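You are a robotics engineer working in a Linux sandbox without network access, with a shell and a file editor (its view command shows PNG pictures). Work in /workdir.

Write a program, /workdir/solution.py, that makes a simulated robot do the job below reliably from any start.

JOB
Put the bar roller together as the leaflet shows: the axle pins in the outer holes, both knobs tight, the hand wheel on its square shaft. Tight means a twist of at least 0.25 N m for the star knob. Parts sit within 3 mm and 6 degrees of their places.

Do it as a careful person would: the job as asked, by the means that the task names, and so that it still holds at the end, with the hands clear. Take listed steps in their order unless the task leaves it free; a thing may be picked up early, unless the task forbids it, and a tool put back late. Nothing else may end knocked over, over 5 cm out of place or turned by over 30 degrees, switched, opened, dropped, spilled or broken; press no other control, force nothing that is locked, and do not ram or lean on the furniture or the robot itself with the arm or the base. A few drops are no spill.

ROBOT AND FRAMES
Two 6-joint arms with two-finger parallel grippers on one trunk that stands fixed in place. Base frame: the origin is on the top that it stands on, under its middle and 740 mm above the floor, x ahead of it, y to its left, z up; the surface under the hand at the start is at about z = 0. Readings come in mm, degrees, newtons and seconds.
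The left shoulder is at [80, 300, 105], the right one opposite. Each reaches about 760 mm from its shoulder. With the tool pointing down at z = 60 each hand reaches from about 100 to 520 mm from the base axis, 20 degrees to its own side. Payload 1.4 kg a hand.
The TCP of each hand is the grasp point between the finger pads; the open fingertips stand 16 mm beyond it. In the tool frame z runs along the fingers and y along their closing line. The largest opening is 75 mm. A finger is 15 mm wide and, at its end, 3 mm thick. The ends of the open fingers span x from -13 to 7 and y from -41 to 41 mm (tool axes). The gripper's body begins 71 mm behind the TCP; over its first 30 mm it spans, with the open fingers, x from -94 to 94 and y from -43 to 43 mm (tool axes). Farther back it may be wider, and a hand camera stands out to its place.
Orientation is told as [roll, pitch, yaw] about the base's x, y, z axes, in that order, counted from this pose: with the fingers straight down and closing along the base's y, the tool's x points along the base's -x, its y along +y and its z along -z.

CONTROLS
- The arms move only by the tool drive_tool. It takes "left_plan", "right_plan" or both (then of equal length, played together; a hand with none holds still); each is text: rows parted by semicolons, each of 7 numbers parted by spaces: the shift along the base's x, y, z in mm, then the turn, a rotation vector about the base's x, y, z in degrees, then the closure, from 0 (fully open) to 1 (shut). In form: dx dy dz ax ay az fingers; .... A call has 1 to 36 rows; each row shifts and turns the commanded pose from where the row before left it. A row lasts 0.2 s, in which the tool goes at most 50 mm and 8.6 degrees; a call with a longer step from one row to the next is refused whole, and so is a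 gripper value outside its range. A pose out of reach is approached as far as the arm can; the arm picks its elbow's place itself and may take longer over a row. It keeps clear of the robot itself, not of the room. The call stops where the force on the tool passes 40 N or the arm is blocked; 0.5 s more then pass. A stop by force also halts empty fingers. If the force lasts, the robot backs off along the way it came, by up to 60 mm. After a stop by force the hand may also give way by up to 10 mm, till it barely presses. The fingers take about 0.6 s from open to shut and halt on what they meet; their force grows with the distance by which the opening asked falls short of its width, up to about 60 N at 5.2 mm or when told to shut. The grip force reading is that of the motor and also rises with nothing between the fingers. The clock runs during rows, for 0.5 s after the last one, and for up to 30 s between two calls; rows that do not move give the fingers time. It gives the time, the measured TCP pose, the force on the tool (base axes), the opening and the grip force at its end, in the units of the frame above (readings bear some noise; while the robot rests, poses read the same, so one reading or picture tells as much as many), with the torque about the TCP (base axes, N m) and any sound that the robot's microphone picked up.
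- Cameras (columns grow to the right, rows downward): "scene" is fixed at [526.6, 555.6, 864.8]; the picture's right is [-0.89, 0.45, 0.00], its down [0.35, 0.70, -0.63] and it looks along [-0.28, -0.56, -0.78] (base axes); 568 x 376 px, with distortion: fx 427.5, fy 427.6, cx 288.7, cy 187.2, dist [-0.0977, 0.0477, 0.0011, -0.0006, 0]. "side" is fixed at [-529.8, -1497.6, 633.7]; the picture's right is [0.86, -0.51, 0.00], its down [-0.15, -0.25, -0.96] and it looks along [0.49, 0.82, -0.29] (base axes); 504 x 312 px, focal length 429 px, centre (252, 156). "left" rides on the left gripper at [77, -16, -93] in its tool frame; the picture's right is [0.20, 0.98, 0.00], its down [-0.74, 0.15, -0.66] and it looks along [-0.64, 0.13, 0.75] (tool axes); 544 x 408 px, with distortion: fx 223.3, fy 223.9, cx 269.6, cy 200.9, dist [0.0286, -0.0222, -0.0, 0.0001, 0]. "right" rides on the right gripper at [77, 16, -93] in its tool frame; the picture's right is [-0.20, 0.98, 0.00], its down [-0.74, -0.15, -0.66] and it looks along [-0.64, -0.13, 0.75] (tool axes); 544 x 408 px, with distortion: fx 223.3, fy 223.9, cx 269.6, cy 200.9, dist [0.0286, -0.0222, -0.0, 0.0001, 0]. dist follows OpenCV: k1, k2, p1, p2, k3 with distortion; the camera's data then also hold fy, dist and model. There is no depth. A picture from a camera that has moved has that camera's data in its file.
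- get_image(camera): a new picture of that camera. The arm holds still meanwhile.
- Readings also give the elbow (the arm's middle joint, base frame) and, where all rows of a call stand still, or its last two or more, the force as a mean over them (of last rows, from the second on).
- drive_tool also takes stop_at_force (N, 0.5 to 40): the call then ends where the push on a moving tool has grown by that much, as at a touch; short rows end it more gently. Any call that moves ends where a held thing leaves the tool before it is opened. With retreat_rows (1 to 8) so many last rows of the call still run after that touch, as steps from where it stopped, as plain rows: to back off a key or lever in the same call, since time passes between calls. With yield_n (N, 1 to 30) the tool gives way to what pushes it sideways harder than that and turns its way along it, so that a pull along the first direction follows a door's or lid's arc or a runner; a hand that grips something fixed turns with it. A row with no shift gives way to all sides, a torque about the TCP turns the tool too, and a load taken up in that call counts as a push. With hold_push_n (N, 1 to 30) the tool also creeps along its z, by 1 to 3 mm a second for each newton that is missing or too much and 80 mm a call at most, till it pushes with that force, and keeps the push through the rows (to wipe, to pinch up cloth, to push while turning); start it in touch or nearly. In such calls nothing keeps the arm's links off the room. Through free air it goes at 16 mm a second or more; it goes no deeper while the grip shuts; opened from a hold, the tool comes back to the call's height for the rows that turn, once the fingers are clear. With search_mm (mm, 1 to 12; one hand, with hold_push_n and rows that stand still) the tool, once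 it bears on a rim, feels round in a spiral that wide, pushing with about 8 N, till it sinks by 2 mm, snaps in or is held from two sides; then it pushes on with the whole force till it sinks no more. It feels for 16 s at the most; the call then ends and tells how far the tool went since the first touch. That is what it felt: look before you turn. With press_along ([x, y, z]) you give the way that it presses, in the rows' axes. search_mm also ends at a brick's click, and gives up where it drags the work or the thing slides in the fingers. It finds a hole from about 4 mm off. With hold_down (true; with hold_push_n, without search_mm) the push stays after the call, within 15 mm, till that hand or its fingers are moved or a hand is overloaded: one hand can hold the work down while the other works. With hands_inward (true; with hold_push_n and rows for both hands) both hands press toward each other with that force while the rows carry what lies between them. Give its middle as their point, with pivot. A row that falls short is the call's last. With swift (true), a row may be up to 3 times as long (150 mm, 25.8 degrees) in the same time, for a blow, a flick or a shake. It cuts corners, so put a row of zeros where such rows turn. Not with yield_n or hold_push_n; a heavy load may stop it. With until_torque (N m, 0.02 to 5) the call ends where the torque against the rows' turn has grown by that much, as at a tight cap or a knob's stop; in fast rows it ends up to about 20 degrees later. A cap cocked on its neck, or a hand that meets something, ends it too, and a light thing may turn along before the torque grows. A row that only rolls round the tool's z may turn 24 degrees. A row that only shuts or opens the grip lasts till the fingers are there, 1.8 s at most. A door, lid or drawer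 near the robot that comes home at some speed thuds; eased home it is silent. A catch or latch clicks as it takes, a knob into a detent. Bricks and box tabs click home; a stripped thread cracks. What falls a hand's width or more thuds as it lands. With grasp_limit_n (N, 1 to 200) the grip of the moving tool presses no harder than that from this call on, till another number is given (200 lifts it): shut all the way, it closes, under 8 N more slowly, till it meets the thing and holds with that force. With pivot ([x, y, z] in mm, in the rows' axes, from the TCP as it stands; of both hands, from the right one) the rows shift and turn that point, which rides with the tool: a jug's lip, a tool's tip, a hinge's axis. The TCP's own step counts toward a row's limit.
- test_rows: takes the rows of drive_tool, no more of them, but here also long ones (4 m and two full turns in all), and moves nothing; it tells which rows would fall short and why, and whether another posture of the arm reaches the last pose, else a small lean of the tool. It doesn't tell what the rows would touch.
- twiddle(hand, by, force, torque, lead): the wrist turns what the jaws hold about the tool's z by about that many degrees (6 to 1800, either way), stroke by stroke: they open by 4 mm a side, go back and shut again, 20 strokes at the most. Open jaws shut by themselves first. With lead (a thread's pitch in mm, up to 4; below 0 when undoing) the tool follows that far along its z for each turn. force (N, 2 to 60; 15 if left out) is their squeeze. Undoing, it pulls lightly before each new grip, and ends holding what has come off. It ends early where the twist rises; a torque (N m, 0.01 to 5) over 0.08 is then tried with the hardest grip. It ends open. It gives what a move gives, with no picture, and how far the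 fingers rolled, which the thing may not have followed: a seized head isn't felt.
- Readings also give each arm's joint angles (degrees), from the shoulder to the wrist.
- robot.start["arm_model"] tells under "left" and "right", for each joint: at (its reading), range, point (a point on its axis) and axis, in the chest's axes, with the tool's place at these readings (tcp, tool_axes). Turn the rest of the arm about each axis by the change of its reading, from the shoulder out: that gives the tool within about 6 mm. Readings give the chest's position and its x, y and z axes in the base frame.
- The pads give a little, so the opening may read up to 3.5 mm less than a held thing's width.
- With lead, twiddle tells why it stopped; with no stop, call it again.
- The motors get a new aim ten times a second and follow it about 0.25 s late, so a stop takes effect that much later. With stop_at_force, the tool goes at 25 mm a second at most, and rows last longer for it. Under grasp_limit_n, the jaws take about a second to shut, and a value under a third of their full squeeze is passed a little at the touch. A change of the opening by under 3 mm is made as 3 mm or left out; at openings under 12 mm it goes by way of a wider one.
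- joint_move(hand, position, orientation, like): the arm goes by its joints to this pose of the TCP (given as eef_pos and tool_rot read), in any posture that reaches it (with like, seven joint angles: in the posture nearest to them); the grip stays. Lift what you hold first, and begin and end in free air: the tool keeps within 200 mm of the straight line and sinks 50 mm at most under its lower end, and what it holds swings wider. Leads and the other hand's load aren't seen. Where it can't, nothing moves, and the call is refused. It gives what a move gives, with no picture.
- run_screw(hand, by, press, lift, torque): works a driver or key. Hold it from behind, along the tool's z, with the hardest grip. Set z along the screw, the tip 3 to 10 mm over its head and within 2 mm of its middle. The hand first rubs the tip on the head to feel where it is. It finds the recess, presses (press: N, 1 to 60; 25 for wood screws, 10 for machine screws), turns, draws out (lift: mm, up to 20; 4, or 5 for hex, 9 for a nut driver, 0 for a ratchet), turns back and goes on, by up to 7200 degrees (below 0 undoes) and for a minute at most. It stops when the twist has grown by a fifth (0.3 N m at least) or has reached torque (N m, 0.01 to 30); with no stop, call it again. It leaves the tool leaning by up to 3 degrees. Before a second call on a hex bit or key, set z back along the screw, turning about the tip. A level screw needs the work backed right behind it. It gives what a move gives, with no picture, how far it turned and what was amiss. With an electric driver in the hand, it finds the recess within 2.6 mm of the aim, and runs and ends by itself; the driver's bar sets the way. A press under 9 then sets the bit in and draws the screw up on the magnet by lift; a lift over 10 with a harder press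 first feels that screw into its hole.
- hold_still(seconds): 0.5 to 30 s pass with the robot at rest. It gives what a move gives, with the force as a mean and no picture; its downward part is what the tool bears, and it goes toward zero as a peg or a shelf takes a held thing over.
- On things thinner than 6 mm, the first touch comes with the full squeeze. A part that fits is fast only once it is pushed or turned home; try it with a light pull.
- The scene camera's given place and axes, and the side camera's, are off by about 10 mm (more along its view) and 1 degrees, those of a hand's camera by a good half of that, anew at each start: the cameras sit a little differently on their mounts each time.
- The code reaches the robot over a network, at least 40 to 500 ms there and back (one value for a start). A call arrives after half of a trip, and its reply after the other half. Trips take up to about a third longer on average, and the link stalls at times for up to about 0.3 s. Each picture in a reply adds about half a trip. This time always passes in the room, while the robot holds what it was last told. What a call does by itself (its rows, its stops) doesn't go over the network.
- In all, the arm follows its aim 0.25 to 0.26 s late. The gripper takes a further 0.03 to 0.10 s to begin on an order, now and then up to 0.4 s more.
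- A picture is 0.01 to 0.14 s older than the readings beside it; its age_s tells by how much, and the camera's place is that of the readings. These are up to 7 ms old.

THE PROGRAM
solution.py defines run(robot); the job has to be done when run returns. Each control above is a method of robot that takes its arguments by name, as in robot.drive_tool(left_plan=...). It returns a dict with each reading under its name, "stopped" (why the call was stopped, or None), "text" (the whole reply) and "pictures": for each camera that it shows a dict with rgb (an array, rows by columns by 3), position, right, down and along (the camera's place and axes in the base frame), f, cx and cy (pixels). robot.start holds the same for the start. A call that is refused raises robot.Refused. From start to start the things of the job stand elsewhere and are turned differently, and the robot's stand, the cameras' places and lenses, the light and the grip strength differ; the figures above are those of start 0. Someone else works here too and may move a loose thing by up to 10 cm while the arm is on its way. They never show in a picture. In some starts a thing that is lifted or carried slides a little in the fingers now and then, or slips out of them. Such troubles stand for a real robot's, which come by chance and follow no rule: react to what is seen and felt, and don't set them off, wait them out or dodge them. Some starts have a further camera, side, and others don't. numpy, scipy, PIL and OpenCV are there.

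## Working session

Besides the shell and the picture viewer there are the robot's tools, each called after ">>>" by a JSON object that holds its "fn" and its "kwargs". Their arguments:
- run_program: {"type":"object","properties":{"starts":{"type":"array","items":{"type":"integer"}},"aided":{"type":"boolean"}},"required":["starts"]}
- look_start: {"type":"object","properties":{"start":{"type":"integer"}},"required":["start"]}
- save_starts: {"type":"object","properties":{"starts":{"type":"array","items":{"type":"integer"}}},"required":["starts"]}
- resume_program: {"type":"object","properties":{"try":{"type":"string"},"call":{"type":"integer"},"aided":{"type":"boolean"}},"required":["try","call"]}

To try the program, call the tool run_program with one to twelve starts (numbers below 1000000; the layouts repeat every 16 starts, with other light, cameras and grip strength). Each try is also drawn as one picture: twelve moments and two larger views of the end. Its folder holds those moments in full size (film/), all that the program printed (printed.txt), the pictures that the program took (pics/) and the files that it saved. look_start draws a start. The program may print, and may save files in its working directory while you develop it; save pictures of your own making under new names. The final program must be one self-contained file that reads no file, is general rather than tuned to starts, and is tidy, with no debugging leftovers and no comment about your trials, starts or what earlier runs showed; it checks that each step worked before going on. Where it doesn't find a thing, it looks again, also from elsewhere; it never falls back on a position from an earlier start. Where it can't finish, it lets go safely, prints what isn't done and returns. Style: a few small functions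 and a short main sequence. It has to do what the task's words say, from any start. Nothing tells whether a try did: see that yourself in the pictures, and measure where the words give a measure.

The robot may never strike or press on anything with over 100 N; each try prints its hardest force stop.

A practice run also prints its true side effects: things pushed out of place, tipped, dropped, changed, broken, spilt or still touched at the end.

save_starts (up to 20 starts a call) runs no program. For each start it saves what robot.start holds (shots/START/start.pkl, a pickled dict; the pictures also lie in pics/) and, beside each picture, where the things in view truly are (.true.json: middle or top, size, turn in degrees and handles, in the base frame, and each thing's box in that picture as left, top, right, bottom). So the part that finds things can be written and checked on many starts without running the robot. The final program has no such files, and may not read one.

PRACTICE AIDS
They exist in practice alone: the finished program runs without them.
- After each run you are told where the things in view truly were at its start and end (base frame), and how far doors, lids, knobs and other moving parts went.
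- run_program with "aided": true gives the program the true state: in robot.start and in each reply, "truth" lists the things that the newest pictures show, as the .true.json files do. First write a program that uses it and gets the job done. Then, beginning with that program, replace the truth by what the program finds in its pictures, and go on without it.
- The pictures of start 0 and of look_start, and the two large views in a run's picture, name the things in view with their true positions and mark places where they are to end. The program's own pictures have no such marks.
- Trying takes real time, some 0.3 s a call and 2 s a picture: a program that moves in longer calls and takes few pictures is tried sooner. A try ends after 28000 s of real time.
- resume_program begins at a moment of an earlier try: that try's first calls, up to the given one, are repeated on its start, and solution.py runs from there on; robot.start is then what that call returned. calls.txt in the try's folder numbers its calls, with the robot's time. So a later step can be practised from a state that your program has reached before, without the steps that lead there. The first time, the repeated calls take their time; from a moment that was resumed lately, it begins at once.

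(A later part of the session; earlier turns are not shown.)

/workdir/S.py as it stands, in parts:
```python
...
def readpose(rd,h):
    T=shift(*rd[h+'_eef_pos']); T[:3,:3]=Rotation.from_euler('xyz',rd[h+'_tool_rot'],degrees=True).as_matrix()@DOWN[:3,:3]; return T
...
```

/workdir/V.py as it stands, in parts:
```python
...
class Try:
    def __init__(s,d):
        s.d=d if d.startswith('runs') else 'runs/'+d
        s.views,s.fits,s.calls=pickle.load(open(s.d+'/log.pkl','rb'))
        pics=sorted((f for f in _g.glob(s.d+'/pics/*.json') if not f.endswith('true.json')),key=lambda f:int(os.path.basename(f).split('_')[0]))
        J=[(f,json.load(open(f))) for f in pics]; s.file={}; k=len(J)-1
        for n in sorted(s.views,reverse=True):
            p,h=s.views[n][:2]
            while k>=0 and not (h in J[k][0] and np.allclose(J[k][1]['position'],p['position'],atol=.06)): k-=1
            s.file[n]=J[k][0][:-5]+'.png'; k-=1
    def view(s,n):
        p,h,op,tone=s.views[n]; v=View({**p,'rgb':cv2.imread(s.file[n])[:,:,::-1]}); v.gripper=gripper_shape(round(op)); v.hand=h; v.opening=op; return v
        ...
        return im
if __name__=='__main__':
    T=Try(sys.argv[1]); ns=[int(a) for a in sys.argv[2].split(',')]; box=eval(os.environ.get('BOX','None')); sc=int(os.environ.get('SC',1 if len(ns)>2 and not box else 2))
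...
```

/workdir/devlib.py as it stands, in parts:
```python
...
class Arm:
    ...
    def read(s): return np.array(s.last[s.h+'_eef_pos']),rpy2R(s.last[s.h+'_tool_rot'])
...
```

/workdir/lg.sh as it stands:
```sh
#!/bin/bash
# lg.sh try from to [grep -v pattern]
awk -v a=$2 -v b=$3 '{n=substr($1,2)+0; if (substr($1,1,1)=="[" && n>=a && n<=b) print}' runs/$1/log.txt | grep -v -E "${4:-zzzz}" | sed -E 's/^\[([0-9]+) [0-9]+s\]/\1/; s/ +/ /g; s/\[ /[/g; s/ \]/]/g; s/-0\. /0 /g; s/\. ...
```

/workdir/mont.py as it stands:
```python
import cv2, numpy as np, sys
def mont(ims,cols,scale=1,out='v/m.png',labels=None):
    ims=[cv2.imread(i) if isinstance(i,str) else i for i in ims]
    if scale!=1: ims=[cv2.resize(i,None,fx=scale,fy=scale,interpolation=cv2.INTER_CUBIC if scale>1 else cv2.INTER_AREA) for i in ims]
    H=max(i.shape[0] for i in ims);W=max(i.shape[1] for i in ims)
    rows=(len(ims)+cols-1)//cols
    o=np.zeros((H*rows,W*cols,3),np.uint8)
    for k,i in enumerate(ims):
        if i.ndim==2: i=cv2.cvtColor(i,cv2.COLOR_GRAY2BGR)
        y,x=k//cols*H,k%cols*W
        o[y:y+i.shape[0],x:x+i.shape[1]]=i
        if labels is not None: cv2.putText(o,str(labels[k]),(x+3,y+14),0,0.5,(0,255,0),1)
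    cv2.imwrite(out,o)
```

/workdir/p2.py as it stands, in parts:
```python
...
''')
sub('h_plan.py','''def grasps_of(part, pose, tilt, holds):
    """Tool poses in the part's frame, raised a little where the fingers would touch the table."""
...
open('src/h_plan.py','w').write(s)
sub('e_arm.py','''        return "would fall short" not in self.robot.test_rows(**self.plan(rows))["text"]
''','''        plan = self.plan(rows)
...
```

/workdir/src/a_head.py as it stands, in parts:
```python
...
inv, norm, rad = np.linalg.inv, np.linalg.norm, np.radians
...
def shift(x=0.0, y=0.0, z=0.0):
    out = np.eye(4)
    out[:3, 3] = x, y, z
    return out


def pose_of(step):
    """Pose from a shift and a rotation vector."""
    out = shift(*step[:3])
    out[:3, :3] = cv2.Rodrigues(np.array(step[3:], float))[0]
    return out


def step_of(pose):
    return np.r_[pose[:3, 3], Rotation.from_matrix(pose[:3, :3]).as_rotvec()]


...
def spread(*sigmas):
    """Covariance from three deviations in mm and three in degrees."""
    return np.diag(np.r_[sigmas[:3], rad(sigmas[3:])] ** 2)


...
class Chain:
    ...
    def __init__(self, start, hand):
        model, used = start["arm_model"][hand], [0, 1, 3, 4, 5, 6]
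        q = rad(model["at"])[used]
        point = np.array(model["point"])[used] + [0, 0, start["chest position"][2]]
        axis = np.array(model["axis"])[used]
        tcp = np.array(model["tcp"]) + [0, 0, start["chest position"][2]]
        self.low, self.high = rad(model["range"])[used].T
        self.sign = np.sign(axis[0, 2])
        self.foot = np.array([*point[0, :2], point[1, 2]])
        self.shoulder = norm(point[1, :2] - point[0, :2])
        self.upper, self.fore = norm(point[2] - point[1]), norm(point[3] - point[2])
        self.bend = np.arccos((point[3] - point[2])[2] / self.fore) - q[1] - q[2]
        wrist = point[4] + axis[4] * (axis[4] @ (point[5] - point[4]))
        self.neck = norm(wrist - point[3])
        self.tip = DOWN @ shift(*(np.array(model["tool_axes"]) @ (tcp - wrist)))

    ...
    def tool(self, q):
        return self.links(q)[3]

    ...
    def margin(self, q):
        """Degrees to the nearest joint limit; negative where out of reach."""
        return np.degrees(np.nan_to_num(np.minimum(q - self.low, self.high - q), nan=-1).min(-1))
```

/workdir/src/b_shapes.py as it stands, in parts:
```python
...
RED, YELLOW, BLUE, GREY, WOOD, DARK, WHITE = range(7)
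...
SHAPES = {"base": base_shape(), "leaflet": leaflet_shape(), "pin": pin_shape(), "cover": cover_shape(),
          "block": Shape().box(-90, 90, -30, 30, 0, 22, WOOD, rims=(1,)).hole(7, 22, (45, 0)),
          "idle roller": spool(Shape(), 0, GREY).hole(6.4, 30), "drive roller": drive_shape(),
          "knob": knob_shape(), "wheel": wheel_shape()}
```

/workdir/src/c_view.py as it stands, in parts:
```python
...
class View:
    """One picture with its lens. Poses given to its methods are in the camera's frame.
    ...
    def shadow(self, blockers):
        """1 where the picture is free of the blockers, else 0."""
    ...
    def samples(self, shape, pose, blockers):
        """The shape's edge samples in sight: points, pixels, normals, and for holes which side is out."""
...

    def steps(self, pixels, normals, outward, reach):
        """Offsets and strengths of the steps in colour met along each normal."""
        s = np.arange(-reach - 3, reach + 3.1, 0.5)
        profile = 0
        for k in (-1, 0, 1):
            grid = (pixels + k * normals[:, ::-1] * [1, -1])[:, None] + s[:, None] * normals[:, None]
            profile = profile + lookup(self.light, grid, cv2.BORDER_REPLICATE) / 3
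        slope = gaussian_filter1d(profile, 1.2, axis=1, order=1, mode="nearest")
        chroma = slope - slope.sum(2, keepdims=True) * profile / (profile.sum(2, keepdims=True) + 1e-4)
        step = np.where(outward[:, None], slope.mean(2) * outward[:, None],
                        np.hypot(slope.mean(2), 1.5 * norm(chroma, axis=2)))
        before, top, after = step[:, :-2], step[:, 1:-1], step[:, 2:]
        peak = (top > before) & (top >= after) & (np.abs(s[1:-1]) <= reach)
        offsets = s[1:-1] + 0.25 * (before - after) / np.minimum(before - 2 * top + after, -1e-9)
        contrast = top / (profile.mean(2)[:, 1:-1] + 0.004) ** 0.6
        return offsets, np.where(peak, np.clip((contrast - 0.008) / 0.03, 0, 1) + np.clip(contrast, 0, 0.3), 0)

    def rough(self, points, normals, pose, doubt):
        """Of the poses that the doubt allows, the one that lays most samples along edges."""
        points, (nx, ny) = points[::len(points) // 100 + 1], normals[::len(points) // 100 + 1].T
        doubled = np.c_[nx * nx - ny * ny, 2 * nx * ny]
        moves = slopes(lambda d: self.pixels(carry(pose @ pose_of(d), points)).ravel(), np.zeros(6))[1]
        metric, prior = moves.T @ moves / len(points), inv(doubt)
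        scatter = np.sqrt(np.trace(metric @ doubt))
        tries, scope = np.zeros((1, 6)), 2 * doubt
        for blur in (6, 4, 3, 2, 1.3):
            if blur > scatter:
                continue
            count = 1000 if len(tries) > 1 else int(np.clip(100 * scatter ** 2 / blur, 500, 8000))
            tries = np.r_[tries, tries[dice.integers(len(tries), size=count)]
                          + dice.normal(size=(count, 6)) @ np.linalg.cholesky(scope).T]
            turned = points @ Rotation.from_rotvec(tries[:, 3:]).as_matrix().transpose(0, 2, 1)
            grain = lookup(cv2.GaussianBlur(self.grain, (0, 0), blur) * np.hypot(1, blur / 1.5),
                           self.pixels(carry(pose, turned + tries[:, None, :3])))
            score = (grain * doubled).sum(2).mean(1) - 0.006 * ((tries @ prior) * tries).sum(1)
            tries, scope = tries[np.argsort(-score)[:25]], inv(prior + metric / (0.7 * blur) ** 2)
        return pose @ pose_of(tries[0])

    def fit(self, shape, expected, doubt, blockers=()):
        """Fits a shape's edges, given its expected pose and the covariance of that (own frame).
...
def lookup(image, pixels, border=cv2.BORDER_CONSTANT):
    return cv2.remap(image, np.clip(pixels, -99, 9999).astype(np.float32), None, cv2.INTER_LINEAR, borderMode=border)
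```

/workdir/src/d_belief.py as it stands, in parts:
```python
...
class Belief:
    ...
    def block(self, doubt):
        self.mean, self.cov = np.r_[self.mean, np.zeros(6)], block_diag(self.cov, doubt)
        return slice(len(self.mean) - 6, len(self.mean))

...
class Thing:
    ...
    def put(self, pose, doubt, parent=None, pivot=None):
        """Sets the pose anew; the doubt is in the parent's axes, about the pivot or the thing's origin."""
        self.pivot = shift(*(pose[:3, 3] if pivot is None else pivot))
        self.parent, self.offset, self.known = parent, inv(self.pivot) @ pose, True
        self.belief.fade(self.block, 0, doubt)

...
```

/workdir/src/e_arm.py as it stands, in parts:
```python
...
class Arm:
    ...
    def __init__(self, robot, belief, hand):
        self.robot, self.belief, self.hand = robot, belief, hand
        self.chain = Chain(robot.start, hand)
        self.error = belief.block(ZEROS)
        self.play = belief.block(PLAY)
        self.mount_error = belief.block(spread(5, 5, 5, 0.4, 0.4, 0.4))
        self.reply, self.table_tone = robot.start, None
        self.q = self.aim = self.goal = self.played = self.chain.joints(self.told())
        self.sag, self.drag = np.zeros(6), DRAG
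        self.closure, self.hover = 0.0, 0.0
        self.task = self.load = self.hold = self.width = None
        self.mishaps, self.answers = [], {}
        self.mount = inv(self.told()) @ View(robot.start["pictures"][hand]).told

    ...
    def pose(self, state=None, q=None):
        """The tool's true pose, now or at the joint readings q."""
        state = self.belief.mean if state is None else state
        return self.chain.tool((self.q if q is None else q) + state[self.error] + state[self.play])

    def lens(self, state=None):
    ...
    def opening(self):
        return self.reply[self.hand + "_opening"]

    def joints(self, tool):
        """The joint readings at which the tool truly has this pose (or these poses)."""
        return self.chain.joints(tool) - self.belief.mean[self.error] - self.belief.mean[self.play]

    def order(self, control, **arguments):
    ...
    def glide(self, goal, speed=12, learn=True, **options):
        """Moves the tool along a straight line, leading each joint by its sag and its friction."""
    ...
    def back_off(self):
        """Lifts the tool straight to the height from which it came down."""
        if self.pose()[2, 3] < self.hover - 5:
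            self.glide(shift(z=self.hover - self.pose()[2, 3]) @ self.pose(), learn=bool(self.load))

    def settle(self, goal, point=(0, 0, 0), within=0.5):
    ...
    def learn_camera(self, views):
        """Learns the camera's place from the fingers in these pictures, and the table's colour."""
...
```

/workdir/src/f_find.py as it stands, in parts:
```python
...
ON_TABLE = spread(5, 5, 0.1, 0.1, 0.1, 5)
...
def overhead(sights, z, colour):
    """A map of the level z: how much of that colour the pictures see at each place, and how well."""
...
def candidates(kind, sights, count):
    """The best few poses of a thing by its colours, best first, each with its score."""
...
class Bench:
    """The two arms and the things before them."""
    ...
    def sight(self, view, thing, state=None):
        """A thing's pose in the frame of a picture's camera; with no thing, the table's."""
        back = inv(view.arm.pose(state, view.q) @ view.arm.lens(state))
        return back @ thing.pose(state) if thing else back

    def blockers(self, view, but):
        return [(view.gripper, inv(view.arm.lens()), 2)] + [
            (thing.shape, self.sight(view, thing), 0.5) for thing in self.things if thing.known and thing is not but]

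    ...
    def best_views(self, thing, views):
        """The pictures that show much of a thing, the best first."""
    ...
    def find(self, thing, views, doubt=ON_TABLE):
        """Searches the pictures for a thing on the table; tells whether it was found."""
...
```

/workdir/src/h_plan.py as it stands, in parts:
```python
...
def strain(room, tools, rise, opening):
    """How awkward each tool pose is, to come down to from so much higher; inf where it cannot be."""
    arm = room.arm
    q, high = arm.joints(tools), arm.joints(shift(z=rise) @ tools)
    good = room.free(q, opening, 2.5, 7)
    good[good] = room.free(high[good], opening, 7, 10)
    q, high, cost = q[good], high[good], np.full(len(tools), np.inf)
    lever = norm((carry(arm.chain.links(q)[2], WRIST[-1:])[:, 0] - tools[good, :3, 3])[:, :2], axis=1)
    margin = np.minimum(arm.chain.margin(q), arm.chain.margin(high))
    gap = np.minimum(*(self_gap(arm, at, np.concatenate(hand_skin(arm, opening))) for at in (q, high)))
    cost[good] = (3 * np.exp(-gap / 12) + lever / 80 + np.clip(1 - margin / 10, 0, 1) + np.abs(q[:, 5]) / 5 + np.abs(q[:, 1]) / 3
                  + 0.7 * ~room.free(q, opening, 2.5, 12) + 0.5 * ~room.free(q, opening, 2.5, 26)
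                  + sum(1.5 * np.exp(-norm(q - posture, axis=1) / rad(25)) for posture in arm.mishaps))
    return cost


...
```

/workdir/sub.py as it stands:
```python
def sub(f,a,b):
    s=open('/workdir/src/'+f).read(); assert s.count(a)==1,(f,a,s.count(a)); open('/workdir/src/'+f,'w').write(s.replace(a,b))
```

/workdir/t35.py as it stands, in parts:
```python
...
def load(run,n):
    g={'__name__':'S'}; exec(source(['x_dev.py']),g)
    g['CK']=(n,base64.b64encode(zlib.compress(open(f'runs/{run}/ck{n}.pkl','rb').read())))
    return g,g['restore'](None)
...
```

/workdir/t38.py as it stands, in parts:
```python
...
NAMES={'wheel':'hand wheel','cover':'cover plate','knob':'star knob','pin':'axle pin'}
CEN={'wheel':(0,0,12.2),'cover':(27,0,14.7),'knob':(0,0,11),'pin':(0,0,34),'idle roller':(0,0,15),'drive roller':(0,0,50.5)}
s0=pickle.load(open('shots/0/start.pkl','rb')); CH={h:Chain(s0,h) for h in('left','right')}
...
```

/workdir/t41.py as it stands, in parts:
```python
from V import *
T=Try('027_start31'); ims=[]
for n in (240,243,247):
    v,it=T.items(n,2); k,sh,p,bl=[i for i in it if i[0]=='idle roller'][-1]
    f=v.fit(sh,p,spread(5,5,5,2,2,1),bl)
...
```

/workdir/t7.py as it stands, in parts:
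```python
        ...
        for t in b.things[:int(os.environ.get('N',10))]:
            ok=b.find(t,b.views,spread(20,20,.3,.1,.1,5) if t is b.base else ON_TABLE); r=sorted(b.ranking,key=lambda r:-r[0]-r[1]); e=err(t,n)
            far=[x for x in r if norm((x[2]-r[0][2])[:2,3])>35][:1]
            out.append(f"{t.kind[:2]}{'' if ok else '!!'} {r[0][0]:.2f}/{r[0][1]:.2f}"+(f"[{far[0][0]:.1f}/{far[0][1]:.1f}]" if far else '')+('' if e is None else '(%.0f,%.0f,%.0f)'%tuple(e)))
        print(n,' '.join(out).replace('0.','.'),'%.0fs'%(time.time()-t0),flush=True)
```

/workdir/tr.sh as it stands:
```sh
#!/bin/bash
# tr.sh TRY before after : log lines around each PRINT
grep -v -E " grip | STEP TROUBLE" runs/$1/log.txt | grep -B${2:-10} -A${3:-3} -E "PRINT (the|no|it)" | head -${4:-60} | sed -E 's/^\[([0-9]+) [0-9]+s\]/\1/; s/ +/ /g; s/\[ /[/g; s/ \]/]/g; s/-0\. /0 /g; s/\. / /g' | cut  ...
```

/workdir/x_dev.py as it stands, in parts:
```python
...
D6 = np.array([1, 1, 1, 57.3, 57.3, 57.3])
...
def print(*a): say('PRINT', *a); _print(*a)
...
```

View /workdir/v/m.png

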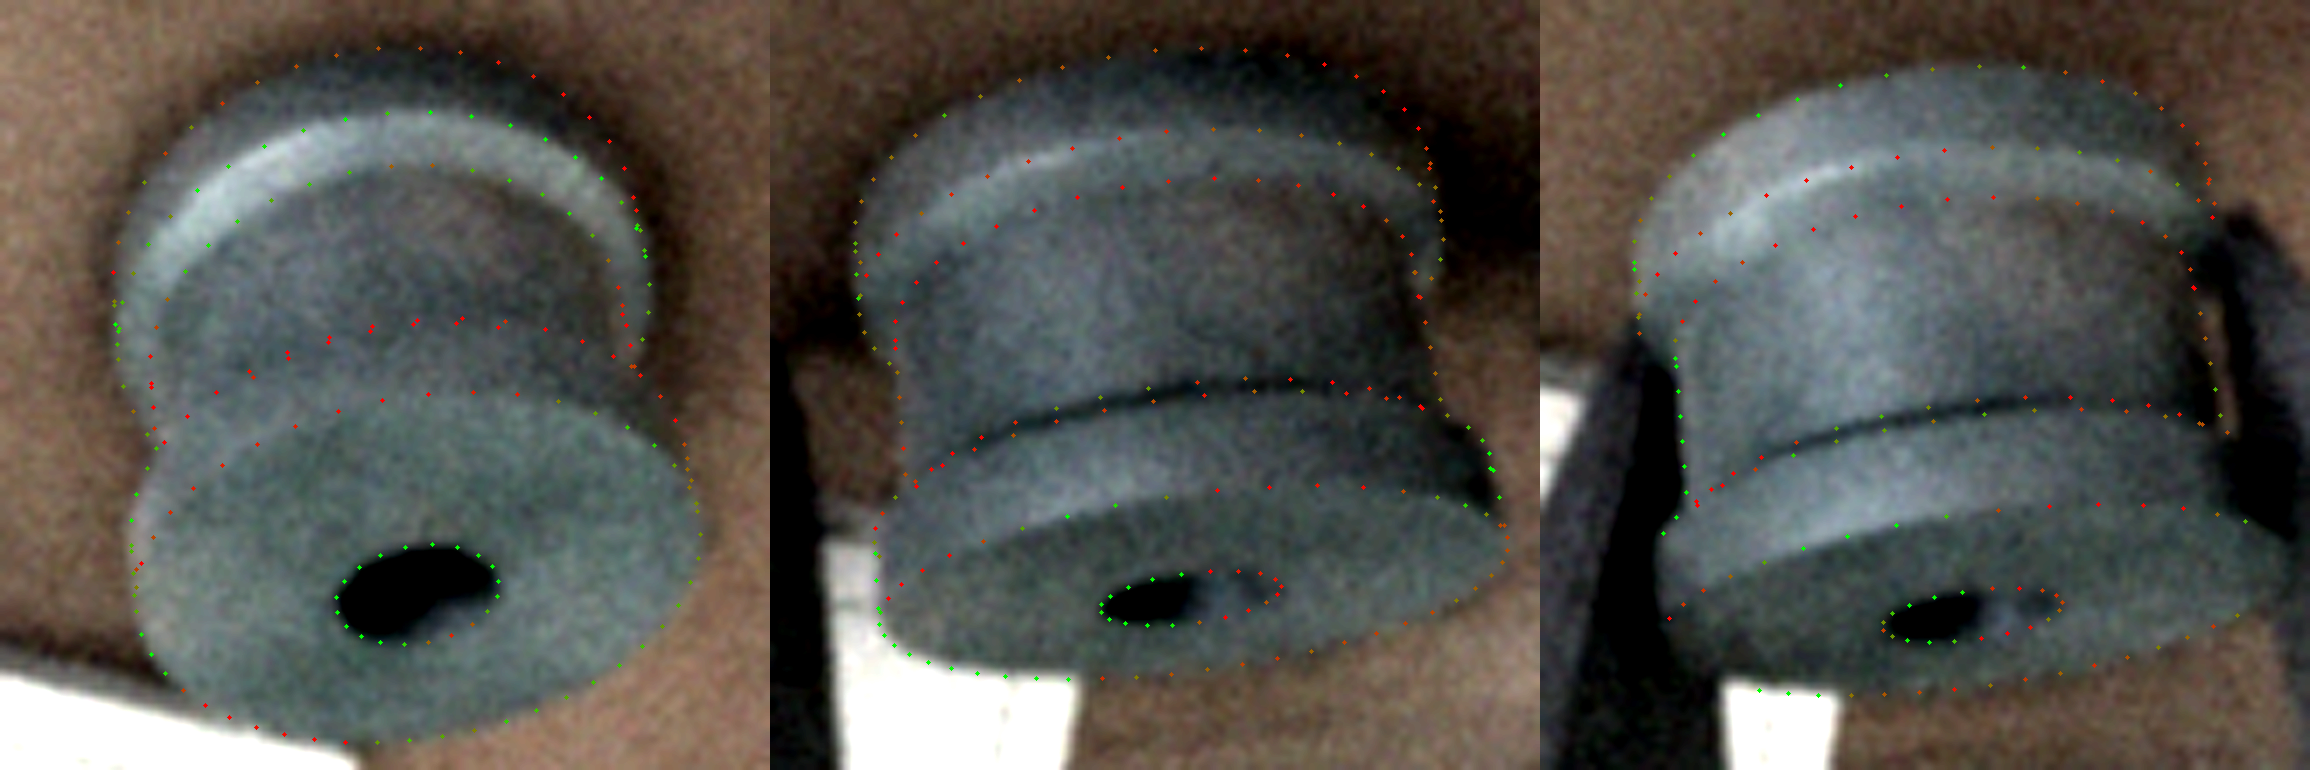

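```bash
cd /workdir; cat > t42.py <<'E'
from V import *
import glob,S
src=open('src/c_view.py').read()
a=src.index('    def steps('); b=src.index('    def rough(')
import textwrap
def variant(expr):
    g=dict(vars(S)); exec(textwrap.dedent(src[a:b]).replace('contrast = top / (profile.mean(2)[:, 1:-1] + 0.004) ** 0.6','contrast = '+expr),g); return g['steps']
base='top / (profile.mean(2)[:, 1:-1] + 0.004) ** 0.6'
VAR=[variant(base),variant(base+'*np.clip(0.12/np.median(profile),1,4)**0.4'),variant(base+'*np.clip(0.25/np.median(profile),1,6)**0.4'),variant(base+'*1.5')]
rng=np.random.default_rng(0); R=[]
for d in ['027_start31','027_start30','027_start28','027_start24','027_start22','027_start20','023_start10','023_start0','023_start2','023_start11']:
    T=Try(d); F=[f for f in T.fits if f[0]>41 and f[1] in('pin','idle roller','drive roller','knob','cover') and f[3] is not None and norm(f[4][:3,3])<190 and f[5]>=0]
    for k in rng.choice(len(F),24,replace=False):
        f=F[k]; v=T.view(f[0]); bl=[(v.gripper,f[7],2)]+[(SHAPES[k],p,.5) for k,p in f[6]]; sh=SHAPES[f[1]]; out=[]
        ang=rng.random()*7; offs=[np.eye(4),shift(7*np.cos(ang),7*np.sin(ang)),shift(55*np.cos(ang),55*np.sin(ang))]
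        pts,pix,_,_=v.samples(sh,f[3],bl)
        if len(pts)<40: continue
        for st in VAR:
            View.steps=st; fs=[v.fit(sh,f[3]@o,spread(*(3*[s]),.5,.5,2),bl) for o,s in zip(offs,(.7,.7,4))]; out.append([x.support if x and x.count>=30 else np.nan for x in fs])
        R.append((np.median(lookup(v.light,pix[None])),np.array(out),f[1]))
L=np.array([r[0] for r in R]); A=np.array([r[1] for r in R]); print(len(R),np.percentile(L,[0,5,25,50,75,100]).round(3))
for name,m in (('dark',L<.07),('rest',L>=.07)):
    print(name,m.sum())
    for k in range(len(VAR)): print('  true',np.nanpercentile(A[m,k,0],[0,5,50]),'near',np.nanpercentile(A[m,k,1],[50,95,100]),'far',np.nanpercentile(A[m,k,2],[50,95,100]))
E
time python3 t42.py
```

```text
173 [0.02 0.03 0.05 0.07 0.11 0.3 ]
dark 82
  true [0.37 0.52 0.72] near [0.29 0.75 0.86] far [0.1  0.26 0.33]
  true [0.53 0.65 0.76] near [0.32 0.78 0.89] far [0.11 0.28 0.36]
  true [0.62 0.69 0.79] near [0.37 0.8  0.9 ] far [0.12 0.29 0.37]
  true [0.53 0.64 0.76] near [0.39 0.79 0.89] far [0.12 0.28 0.38]
rest 91
  true [0.44 0.56 0.8 ] near [0.63 0.87 0.92] far [0.15 0.37 0.62]
  true [0.41 0.59 0.81] near [0.59 0.87 0.91] far [0.15 0.36 0.5 ]
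  true [0.41 0.61 0.83] near [0.62 0.88 0.98] far [0.15 0.39 0.62]
  true [0.48 0.63 0.83] near [0.66 0.88 0.91] far [0.18 0.38 0.75]
real	1m22.562s
user	1m21.589s
sys	0m1.575s
```

```bash
cd /workdir; python3 t7.py 0 3 9 13 15 | cut -c1-330; cat > p3.py <<'E'
from sub import sub
sub('c_view.py','''        contrast = top / (profile.mean(2)[:, 1:-1] + 0.004) ** 0.6
''','''        contrast = top / (profile.mean(2)[:, 1:-1] + 0.004) ** 0.6 / np.clip(4 * np.median(profile), 0.16, 1) ** 0.4
''')
sub('e_arm.py','''        self.mount_error =''','''        self.foot_error = belief.block(spread(0.1, 0.1, 0.5, 0.25, 0.7, 0.01))
        self.mount_error =''')
sub('e_arm.py','''        return self.chain.tool((self.q if q is None else q) + state[self.error] + state[self.play])
''','''        return self.footing(state) @ self.chain.tool((self.q if q is None else q) + state[self.error] + state[self.play])

    def footing(self, state):
        """How the whole arm is tilted about its foot."""
        return shift(*self.chain.foot) @ pose_of(state[self.foot_error]) @ shift(*-self.chain.foot)
''')
sub('e_arm.py','''        return self.chain.joints(tool) - self.belief.mean[self.error] - self.belief.mean[self.play]
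''','''        state = self.belief.mean
        return self.chain.joints(inv(self.footing(state)) @ tool) - state[self.error] - state[self.play]
''')
sub('a_head.py','''        wrist = point[4] +''','''        self.low[2] = rad(8) - self.bend
        wrist = point[4] +''')
sub('h_plan.py','''    cost[good] = (3 * np.exp(-gap / 12) + lever / 80 + np.clip(1 - margin / 10, 0, 1) + np.abs(q[:, 5]) / 5 + np.abs(q[:, 1]) / 3
''','''    cost[good] = (3 * np.exp(-gap / 12) + 6 * np.exp(-(high[:, 2] + arm.chain.bend) / rad(15)) + lever / 80
                  + np.clip(1 - margin / 10, 0, 1) + np.abs(q[:, 5]) / 5 + np.abs(q[:, 1]) / 3
''')
sub('e_arm.py','''        if self.pose()[2, 3] < self.hover - 5:
            self.glide(shift(z=self.hover - self.pose()[2, 3]) @ self.pose(), learn=bool(self.load))
''','''        rise = self.hover - self.pose()[2, 3]
        while rise > 5 and self.chain.margin(self.joints(shift(z=rise) @ self.pose())) < 0:
            rise -= 5
        if rise > 5:
            self.glide(shift(z=rise) @ self.pose(), learn=bool(self.load))
''')
E
python3 p3.py; sed -i "s/r=sorted(b.ranking,key=lambda r:-r\[0\]-r\[1\]); e=/e=/; s/^            far=.*//; s/out.append(f\"{t.kind\[:2\]}{'' if ok else '!!'} .*+('' if e/out.append(f\"{t.kind[:2]}{'' if ok else '!!'}\"+('' if e/; s/        print(n,' '.join(out).replace('0.','.'),/        print(n,' '.join(out),*[(b.belief.mean[a.foot_error]*D6)[3:5] for a in b.arms if hasattr(a,'foot_error')],/" t7.py; python3 t7.py 0 3 9 13 15 | cut -c1-330; mv src src_new; cp -r old/src_023 src;  python3 t7.py 0 3 9 13 15 | cut -c1-330; rm -r src; mv src_new src
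```

```text
0 ba le(-7,3,1) wh(0,2,0) co(-1,2,0) bl(-5,0,1) dr(-4,1,5) kn(-2,0,0) kn(-3,3,1) id(-6,1,-0) id(-4,3,0) [-0.2  -0.27] [-0.3  -0.64] 27s
3 ba le(0,5,1) wh(9,3,1) co(9,3,1) bl(2,0,1) dr(4,-1,-1) kn(6,-1,1) kn(3,2,0) id(5,-0,-0) id(2,2,0) [ 0.11 -0.78] [-0.2  -0.15] 27s
9 ba le(-4,-18,-1) wh(-8,-20,-1) co(-8,-14,-1) bl(3,-9,-1) dr(0,-13,-4) kn(-7,-9,-2) kn(-10,-10,-1) id(3,-12,0) id(-4,-15,0) [ 0.03 -1.28] [ 0.07 -1.21] 27s
13 ba le(-10,1,0) wh(-6,-2,-0) co(-7,0,-0) bl(-6,0,-0) dr(-7,1,4) kn(-7,0,0) kn(-7,1,0) id(-7,0,0) id(-8,0,0) [-0.09 -1.04] [-0.33 -0.31] 28s
15 ba le(-4,3,0) wh(-1,0,-1) co(-2,2,0) bl(-1,1,0) dr(-1,3,-20) kn(-2,3,-0) kn(-2,2,0) id(-1,3,0) id(-3,2,-0) [ 0.04 -0.53] [-0.21 -0.34] 28s
0 ba le(-6,3,1) wh(1,1,0) co(-1,1,0) bl(-5,-0,1) dr(-4,1,7) kn(-3,-0,0) kn(-3,2,1) id(-5,1,0) id(-4,3,-0) 27s
3 ba le(1,4,1) wh(9,3,1) co(9,2,1) bl(2,-0,1) dr(4,-1,-2) kn(5,-1,1) kn(3,2,0) id(4,-0,-0) id(1,2,-0) 27s
9 ba le(-3,-20,-1) wh(-8,-22,-1) co(-9,-15,-1) bl(2,-8,-1) dr(1,-14,-5) kn(-8,-10,-2) kn(-11,-11,-1) id(2,-11,0) id(-5,-15,0) 27s
13 ba le(-9,0,0) wh(-5,-3,-0) co(-7,-1,-0) bl(-7,1,-0) dr(-7,0,3) kn(-8,-0,0) kn(-7,0,0) id(-8,1,0) id(-8,-0,0) 26s
15 ba le(-4,3,0) wh(-0,-1,-1) co(-2,2,0) bl(-2,2,0) dr(-1,2,-19) kn(-2,2,0) kn(-2,2,0) id(-1,3,-0) id(-4,3,-0) 26sTraceback (most recent call last):
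  File "/workdir/t7.py", line 21, in <module>
    ok=b.find(t,b.views,spread(20,20,.3,.1,.1,5) if t is b.base else ON_TABLE); r=sorted(b.ranking,key=lambda r:-r[0]-r[1]); e=err(t,n)
                                                                                         ^^^^^^^^^
AttributeError: 'Bench' object has no attribute 'ranking'
```

```bash
cd /workdir; ./tr.sh 027_start20 7 5 20 | cut -c1-200; echo; ./tr.sh 027_start28 7 5 20| cut -c1-200; grep -h "find " runs/027_start28/log.txt | tail -3;  grep -h "find " runs/027_start20/log.txt | tail -2; python3 - <<'E'
import pickle
V,F,C=pickle.load(open('runs/027_start28/log.pkl','rb')); last=None
for n,name,kw,r in C:
    for x in r.get('truth') or []:
        if x['name']=='leaflet' and x['centre']!=last: last=x['centre']; print(n,name,last,x['yaw'])
E
```

```text
879 glide [0.1 -0.8 -0.2] [0 0 0.] F [-3.2, 1.5, -2.3] L
880 glide [-0.4 -0.6 -1.5] [0 0.1 0.4] F [-4.0, 2.3, -2.5] L
881 glide [0.3 -0.1 -0.1] [0 0 0.1] F [-3.1, 1.0, -1.7] L
883 wheel ok 0.85/0.7/304 H[1.6 -0.5 26.4 -5.5 14.5 -44.8] B[240.1 -315.8 2.6 -0.6 0 34.2] TRUE 506 -496 z0 t0 y-146
884 glide [-3.2 1 -11.2] [-0.2 1.3 0.1] F [-6.0, 3.1, -3.8] L
885 wheel ok 0.88/0.9/305 H[1.5 -0.6 26.2 -5.6 14.5 -45.] B[236.3 -314.7 26.4 0.3 1.1 34.5] TRUE 502 -494 z22 t1 y-146
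886 !! drive_tool ['stopped in row 5 (right hand): the held thing left the tool; the commanded pose is now the measured one']
886 PRINT the wheel slipped out of the fingers
887 travel left [0 -30 110 80 90 0.] [216.2 300.6 193.4]
889 travel right [0 -30 110 80 90 0.] [228.3 -303.1 194.3]
928 find wheel True [508.5 -493.4 0 0 0.1 34.1]
930 travel right [23 1.8 98.7 74.4 73.5 -65.9] [317.3 -185 137.9]
933 travel right [0 -30 110 80 90 0.] [228.2 -302.3 196.]

165 glide [-1.3 -0.1 2.5] [0 0.2 -0.1] F [0.1, 0.5, 3.4] L
166 glide [-0.6 0 -0.4] [-0.1 0.2 0.1] F [-0.1, 0.3, 2.0] L
167 idle roller ok 0.57/2.6/187 [214.1 17.4 0.1 0 0.1 -0.] TRUE 215 21 z0 t0 y-75
169 idle roller ok 0.59/1.2/137 H[3.3 -0.4 17.2 4.9 8.9 60.1] B[-100.5 100.6 0.2 0.3 -0.2 1.5] TRUE 216 20 z0 t0 y-74
170 glide [-1.5 -2.8 -6.1] [0 1 -0.1] F [1.4, 3.4, -4.7] L
171 idle roller ok 0.64/3.6/166 H[11.5 -0.2 37.3 5 9.2 60.2] B[-104.9 92 11.4 -1.1 0.6 1.5] TRUE 212 12 z10 t1 y-73
172 !! drive_tool ['stopped in row 6 (right hand): the held thing left the tool; the commanded pose is now the measured one']
172 PRINT the idle roller slipped out of the fingers
173 travel left [0 -30 110 80 90 0.] [228.5 296.1 196.7]
176 travel right [0 -30 110 80 90 0.] [212.9 -303.6 191.7]
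215 find leaflet False False
215 find wheel True [556.3 -319.4 -0.1 -0.1 0.1 70.]
215 find knob True [427.5 -323.6 0 0 0 26.9]
[215 266s] find wheel True [ 556.3 -319.4   -0.1   -0.1    0.1   70. ]
[215 266s] find knob True [ 427.5 -323.6   -0.     0.     0.    26.9]
[215 266s] find idle roller True [235.9   6.2   0.    0.    0.   -0. ]
[40 53s] find idle roller True [408.3 219.1  -0.    0.    0.    0. ]
[928 1375s] find wheel True [ 508.5 -493.4   -0.    -0.     0.1   34.1]
1 joint_move [579.0, 52.0, 133.0] -98.0
850 drive_tool [561.0, 105.0, 133.0] -104.0
```

```bash
cd /workdir; ./lg.sh 027_start28 0 41 | cut -c1-120;  ./lg.sh 027_start28 836 853 | cut -c1-170; cat > t43.py <<'E'
from V import *
T=Try(sys.argv[1])
for f in T.fits:
    if int(sys.argv[2])<=f[0]<=int(sys.argv[3]) and f[1] in sys.argv[4:]:
        print(f[0],f[1],f[5],None if f[3] is None else step_of(inv(f[2])@f[3])*D6)
E
python3 t43.py 027_start28 176 215 leaflet wheel knob base
```

```text
0 STEP
40 find base True [313.8 -87.2 -0.1 0 0.2 -1.9]
40 find leaflet True [446.9 -178.4 0 0 0 -9.3]
40 find wheel False False
40 find cover True [354.6 -334.5 -0.1 0.1 0.1 176.2]
40 find block True [280.9 201.7 0 0 0.1 -91.1]
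40 find drive roller True [219.5 -75.4 0 0 0.2 -6.]
40 find knob True [170.4 -249.9 0 0 0 -6.5]
40 find knob True [170 -249.6 0 0 0 -6.4]
40 find idle roller True [178.6 173.4 0 0 0.1 -0.]
40 find idle roller True [213.9 17.8 0 0 0 -0.]
41 grip right 51 -> 51.0 0.2
836 travel right [-1.1 50.7 44.8 68.5 83 -27.] [549.2 -321.3 64.6]
837 wheel ok 0.77/2.0/409 [556.3 -318.3 -0.1 -0.1 0.1 69.8] TRUE 564 -305 z0 t0 y162
838 wheel ok 0.79/0.7/409 [556.2 -318.1 -0.1 -0.1 0.1 69.7] TRUE 564 -305 z0 t0 y162
839 glide [-3 1.6 -5.8] [-0.3 0.7 0.1] F [-7.2, 0.2, -0.2] L
840 glide [0.9 0.1 4.9] [0.2 -0.3 -0.] F [7.2, 0.3, 1.1] L
841 glide [0.6 0.5 -1.5] [-0.2 0 -0.1] F [-9.5, 1.1, -1.3] L
842 glide [0.6 -0.2 -1.3] [0.1 0 0.1] F [14.0, -0.1, 1.9] L
843 wheel ok 0.85/2.0/354 [555.6 -317.9 -0.1 -0.1 0.1 69.7] TRUE 564 -305 z0 t0 y162
844 glide [-1.6 0.3 -3.2] [-0.4 0.3 -0.1] F [-1.2, 1.0, -1.5] L
845 glide [-0.4 0.2 0.1] [0.1 0.2 -0.1] F [-6.1, 0.0, -3.1] L
846 grip right 0 -> 27.4 50.7
847 wheel ok 0.87/1.2/311 H[1.4 -0.5 27.7 -5.9 14.1 -45.] B[249.7 -224.9 1.1 -0.3 -0.1 71.5] TRUE 564 -306 z0 t0 y162
848 glide [-1.8 -0.7 -6.] [-0.2 0.6 0.2] F [-11.9, 0.1, -4.5] L
849 wheel ok 0.89/1.0/311 H[1.6 0 27.6 -6 14.1 -45.2] B[247 -225.5 29.3 0.1 0.5 71.5] TRUE 561 -306 z28 t1 y162
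850 travel right [36 17.5 75.8 70.1 85.4 -17.] [358.1 -94.6 156.5]
851 wheel ok 0.92/1.3/311 H[1.6 -0.5 27.6 -5.9 14.2 -45.1] B[47.5 -4.2 128.4 0.4 1.4 99.1] TRUE 363 -84 z126 t1 y-171
852 glide [-0.9 -2 0.4] [0 0.6 -0.1] F [7.7, 4.2, 0.5] L
853 glide [-1 -1.1 -0.3] [-0.2 0.3 0.1] F [6.7, 4.2, 2.6] L
206 leaflet -1 [ 0.   -1.87 -0.78 -0.15  0.09  0.01]
193 leaflet -1 [ 2.16  1.7   1.3  -0.01 -0.21  0.06]
204 leaflet 0 [-0.92 -1.7   0.72 -0.01 -0.06  0.13]
187 leaflet -1 [-1.33  1.19 -1.34  0.05  0.13 -0.03]
202 knob 1 [-0.02  0.66  0.3   0.1  -0.01  0.2 ]
204 knob 1 [ 1.66  1.28 -0.05  0.14 -0.19 -0.05]
200 knob 1 [-1.07  0.89  0.23  0.08  0.16 -0.  ]
214 knob 1 [ 0.43 -1.26 -0.15 -0.14 -0.03 -0.03]
200 leaflet -1 [12.52  8.05  2.84 -0.02 -0.29 -1.37]
206 leaflet -1 [11.71 21.    1.49  0.12 -0.22 -1.33]
189 leaflet -1 [ -3.86 -15.21  10.37  -0.44  -0.38  -2.97]
202 leaflet 0 [ 7.49 -1.01  3.35 -0.08 -0.3  -1.18]
214 leaflet 0 [ 8.7  -2.53  3.29 -0.07 -0.31 -1.47]
193 leaflet -1 [ 4.56  0.93 -0.25  0.04 -0.03 21.04]
198 leaflet -1 [ 9.93 19.51  1.61  0.04 -0.2  -0.78]
187 leaflet 0 [ -4.67 -11.45   5.73  -0.18  -0.26  -2.16]
191 leaflet -1 [ 0.3   3.73 -4.41  0.2   0.14 12.63]
198 wheel 1 [-2.01 -3.44 -4.52  0.6   0.24  0.04]
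202 wheel 1 [ 2.88  1.15 -0.59  0.15 -0.11  0.2 ]
214 wheel 1 [-1.18 -1.71  1.25 -0.19  0.03 -0.18]
200 wheel 1 [ 1.65  1.11 -0.87  0.14 -0.03  0.13]
206 wheel 1 [ 0.74 -1.45  1.52 -0.2  -0.19 -0.07]
193 wheel 1 [-0.43  0.34 -0.46  0.07  0.05 -0.01]
191 wheel 1 [ 0.43 -0.73  0.54 -0.04  0.05  0.05]
189 wheel 1 [-3.67  1.75  0.67 -0.01  0.17 -0.28]
187 wheel 1 [ 1.59  1.93 -5.49  0.38 -0.19 -0.  ]
198 knob 1 [ 1.3  -0.43 -0.37  0.06  0.06  2.79]
214 knob 1 [ 0.28 -0.38  0.16 -0.02 -0.01  0.18]
202 knob 1 [ 0.31  2.42 -0.82  0.2   0.06  0.12]
206 knob 1 [ 2.11 -0.59  1.25 -0.06 -0.26  0.05]
200 knob 1 [-0.75  1.34 -0.92  0.15  0.14 -0.08]
204 knob 1 [ 1.32 -0.12  0.68 -0.03 -0.16  0.05]
193 knob 1 [ 2.42 -0.38  0.18 -0.03 -0.07  0.15]
191 knob 1 [ 0.21 -0.08  0.08 -0.01  0.01 -0.01]
187 knob 1 [-2.86  1.78 -3.1   0.27  0.16 -0.22]
189 knob 1 [-1.17 -2.17  4.05 -0.36  0.05 -0.11]
195 knob 1 [ 2.47  2.97 -5.82  0.47  0.1   0.23]
```

```bash
cd /workdir; cat > t44.py <<'E'
from V import *
import S,time
class R: pass
def bench_of(d,first=0):
    T=Try(d); r=R(); n0=int(d.split('start')[1]); r.start=pickle.load(open(f'shots/{n0%16}/start.pkl','rb'))
    ns=sorted(T.views); ns=[n for n in ns if n>first][:18]; b=Bench(r); views=[]
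    for arm in b.arms:
        vs=[]
        for n in ns:
            p,h,op,_=T.views[n]
            if h!=arm.hand: continue
            arm.reply={h+'_opening':op}; rd=[c[3] for c in T.calls if c[0]==n-1][0]
            if not vs:
                told=shift(*p['position']); told[:3,:3]=Rotation.from_matrix(np.array([p['right'],p['down'],p['along']]).T).as_matrix(); arm.mount=inv(readpose(rd,h))@told
            v=arm.view({**p,'rgb':cv2.imread(T.file[n])[:,:,::-1]}); v.n=n; vs.append(v)
        arm.learn_camera(vs); views+=vs
    return b,views
if __name__=='__main__':
    b,views=bench_of(sys.argv[1]); b.find(b.base,views,spread(20,20,.3,.1,.1,5)); t=b.things[1]
    sights=[(v,np.float32(b.sight(v,None)),v.shadow(b.blockers(v,t))) for v in views]
    for s,p in candidates('leaflet',sights,5):
        t.put(p,ON_TABLE); print('%.2f'%s,step_of(p)*D6,[(v.n,round(b.fit(v,t).support,2)) for v in b.best_views(t,views)[:3]])
    print([a.table_tone for a in b.arms])
    m=[np.uint8(255*np.clip(overhead(sights,z,c),0,1))[::-1,::-1] for z,c in ((4,WHITE),(44,YELLOW))]
    mont([cv2.cvtColor(x,cv2.COLOR_GRAY2BGR) for x in m]+[v.rgb[:,:,::-1].copy() for v in views if v.n in (10,16,28,34)],3)
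E
python3 t44.py 027_start28
```

```text
0.42 [ 455.  -167.5    0.     0.     0.    -3. ] [(31, np.float64(0.32)), (18, np.float64(0.29)), (29, np.float64(0.18))]
0.39 [ 420.  -192.5    0.     0.     0.    12. ] [(18, np.float64(0.4)), (31, np.float64(0.21)), (29, np.float64(0.14))]
0.37 [160.  50.   0.   0.   0.   9.] [(16, np.float64(0.16)), (35, np.float64(0.17)), (14, np.float64(0.17))]
0.33 [ 500.  -152.5    0.     0.     0.   -21. ] [(29, np.float64(0.19)), (31, np.float64(0.33)), (12, np.float64(0.36))]
0.32 [202.5  70.    0.    0.    0.   -9. ] [(35, np.float64(0.08)), (16, np.float64(0.15)), (18, np.float64(0.18))]
[array([ 4.55,  0.19, -0.16], dtype=float32), array([ 4.53,  0.16, -0.15], dtype=float32)]
```

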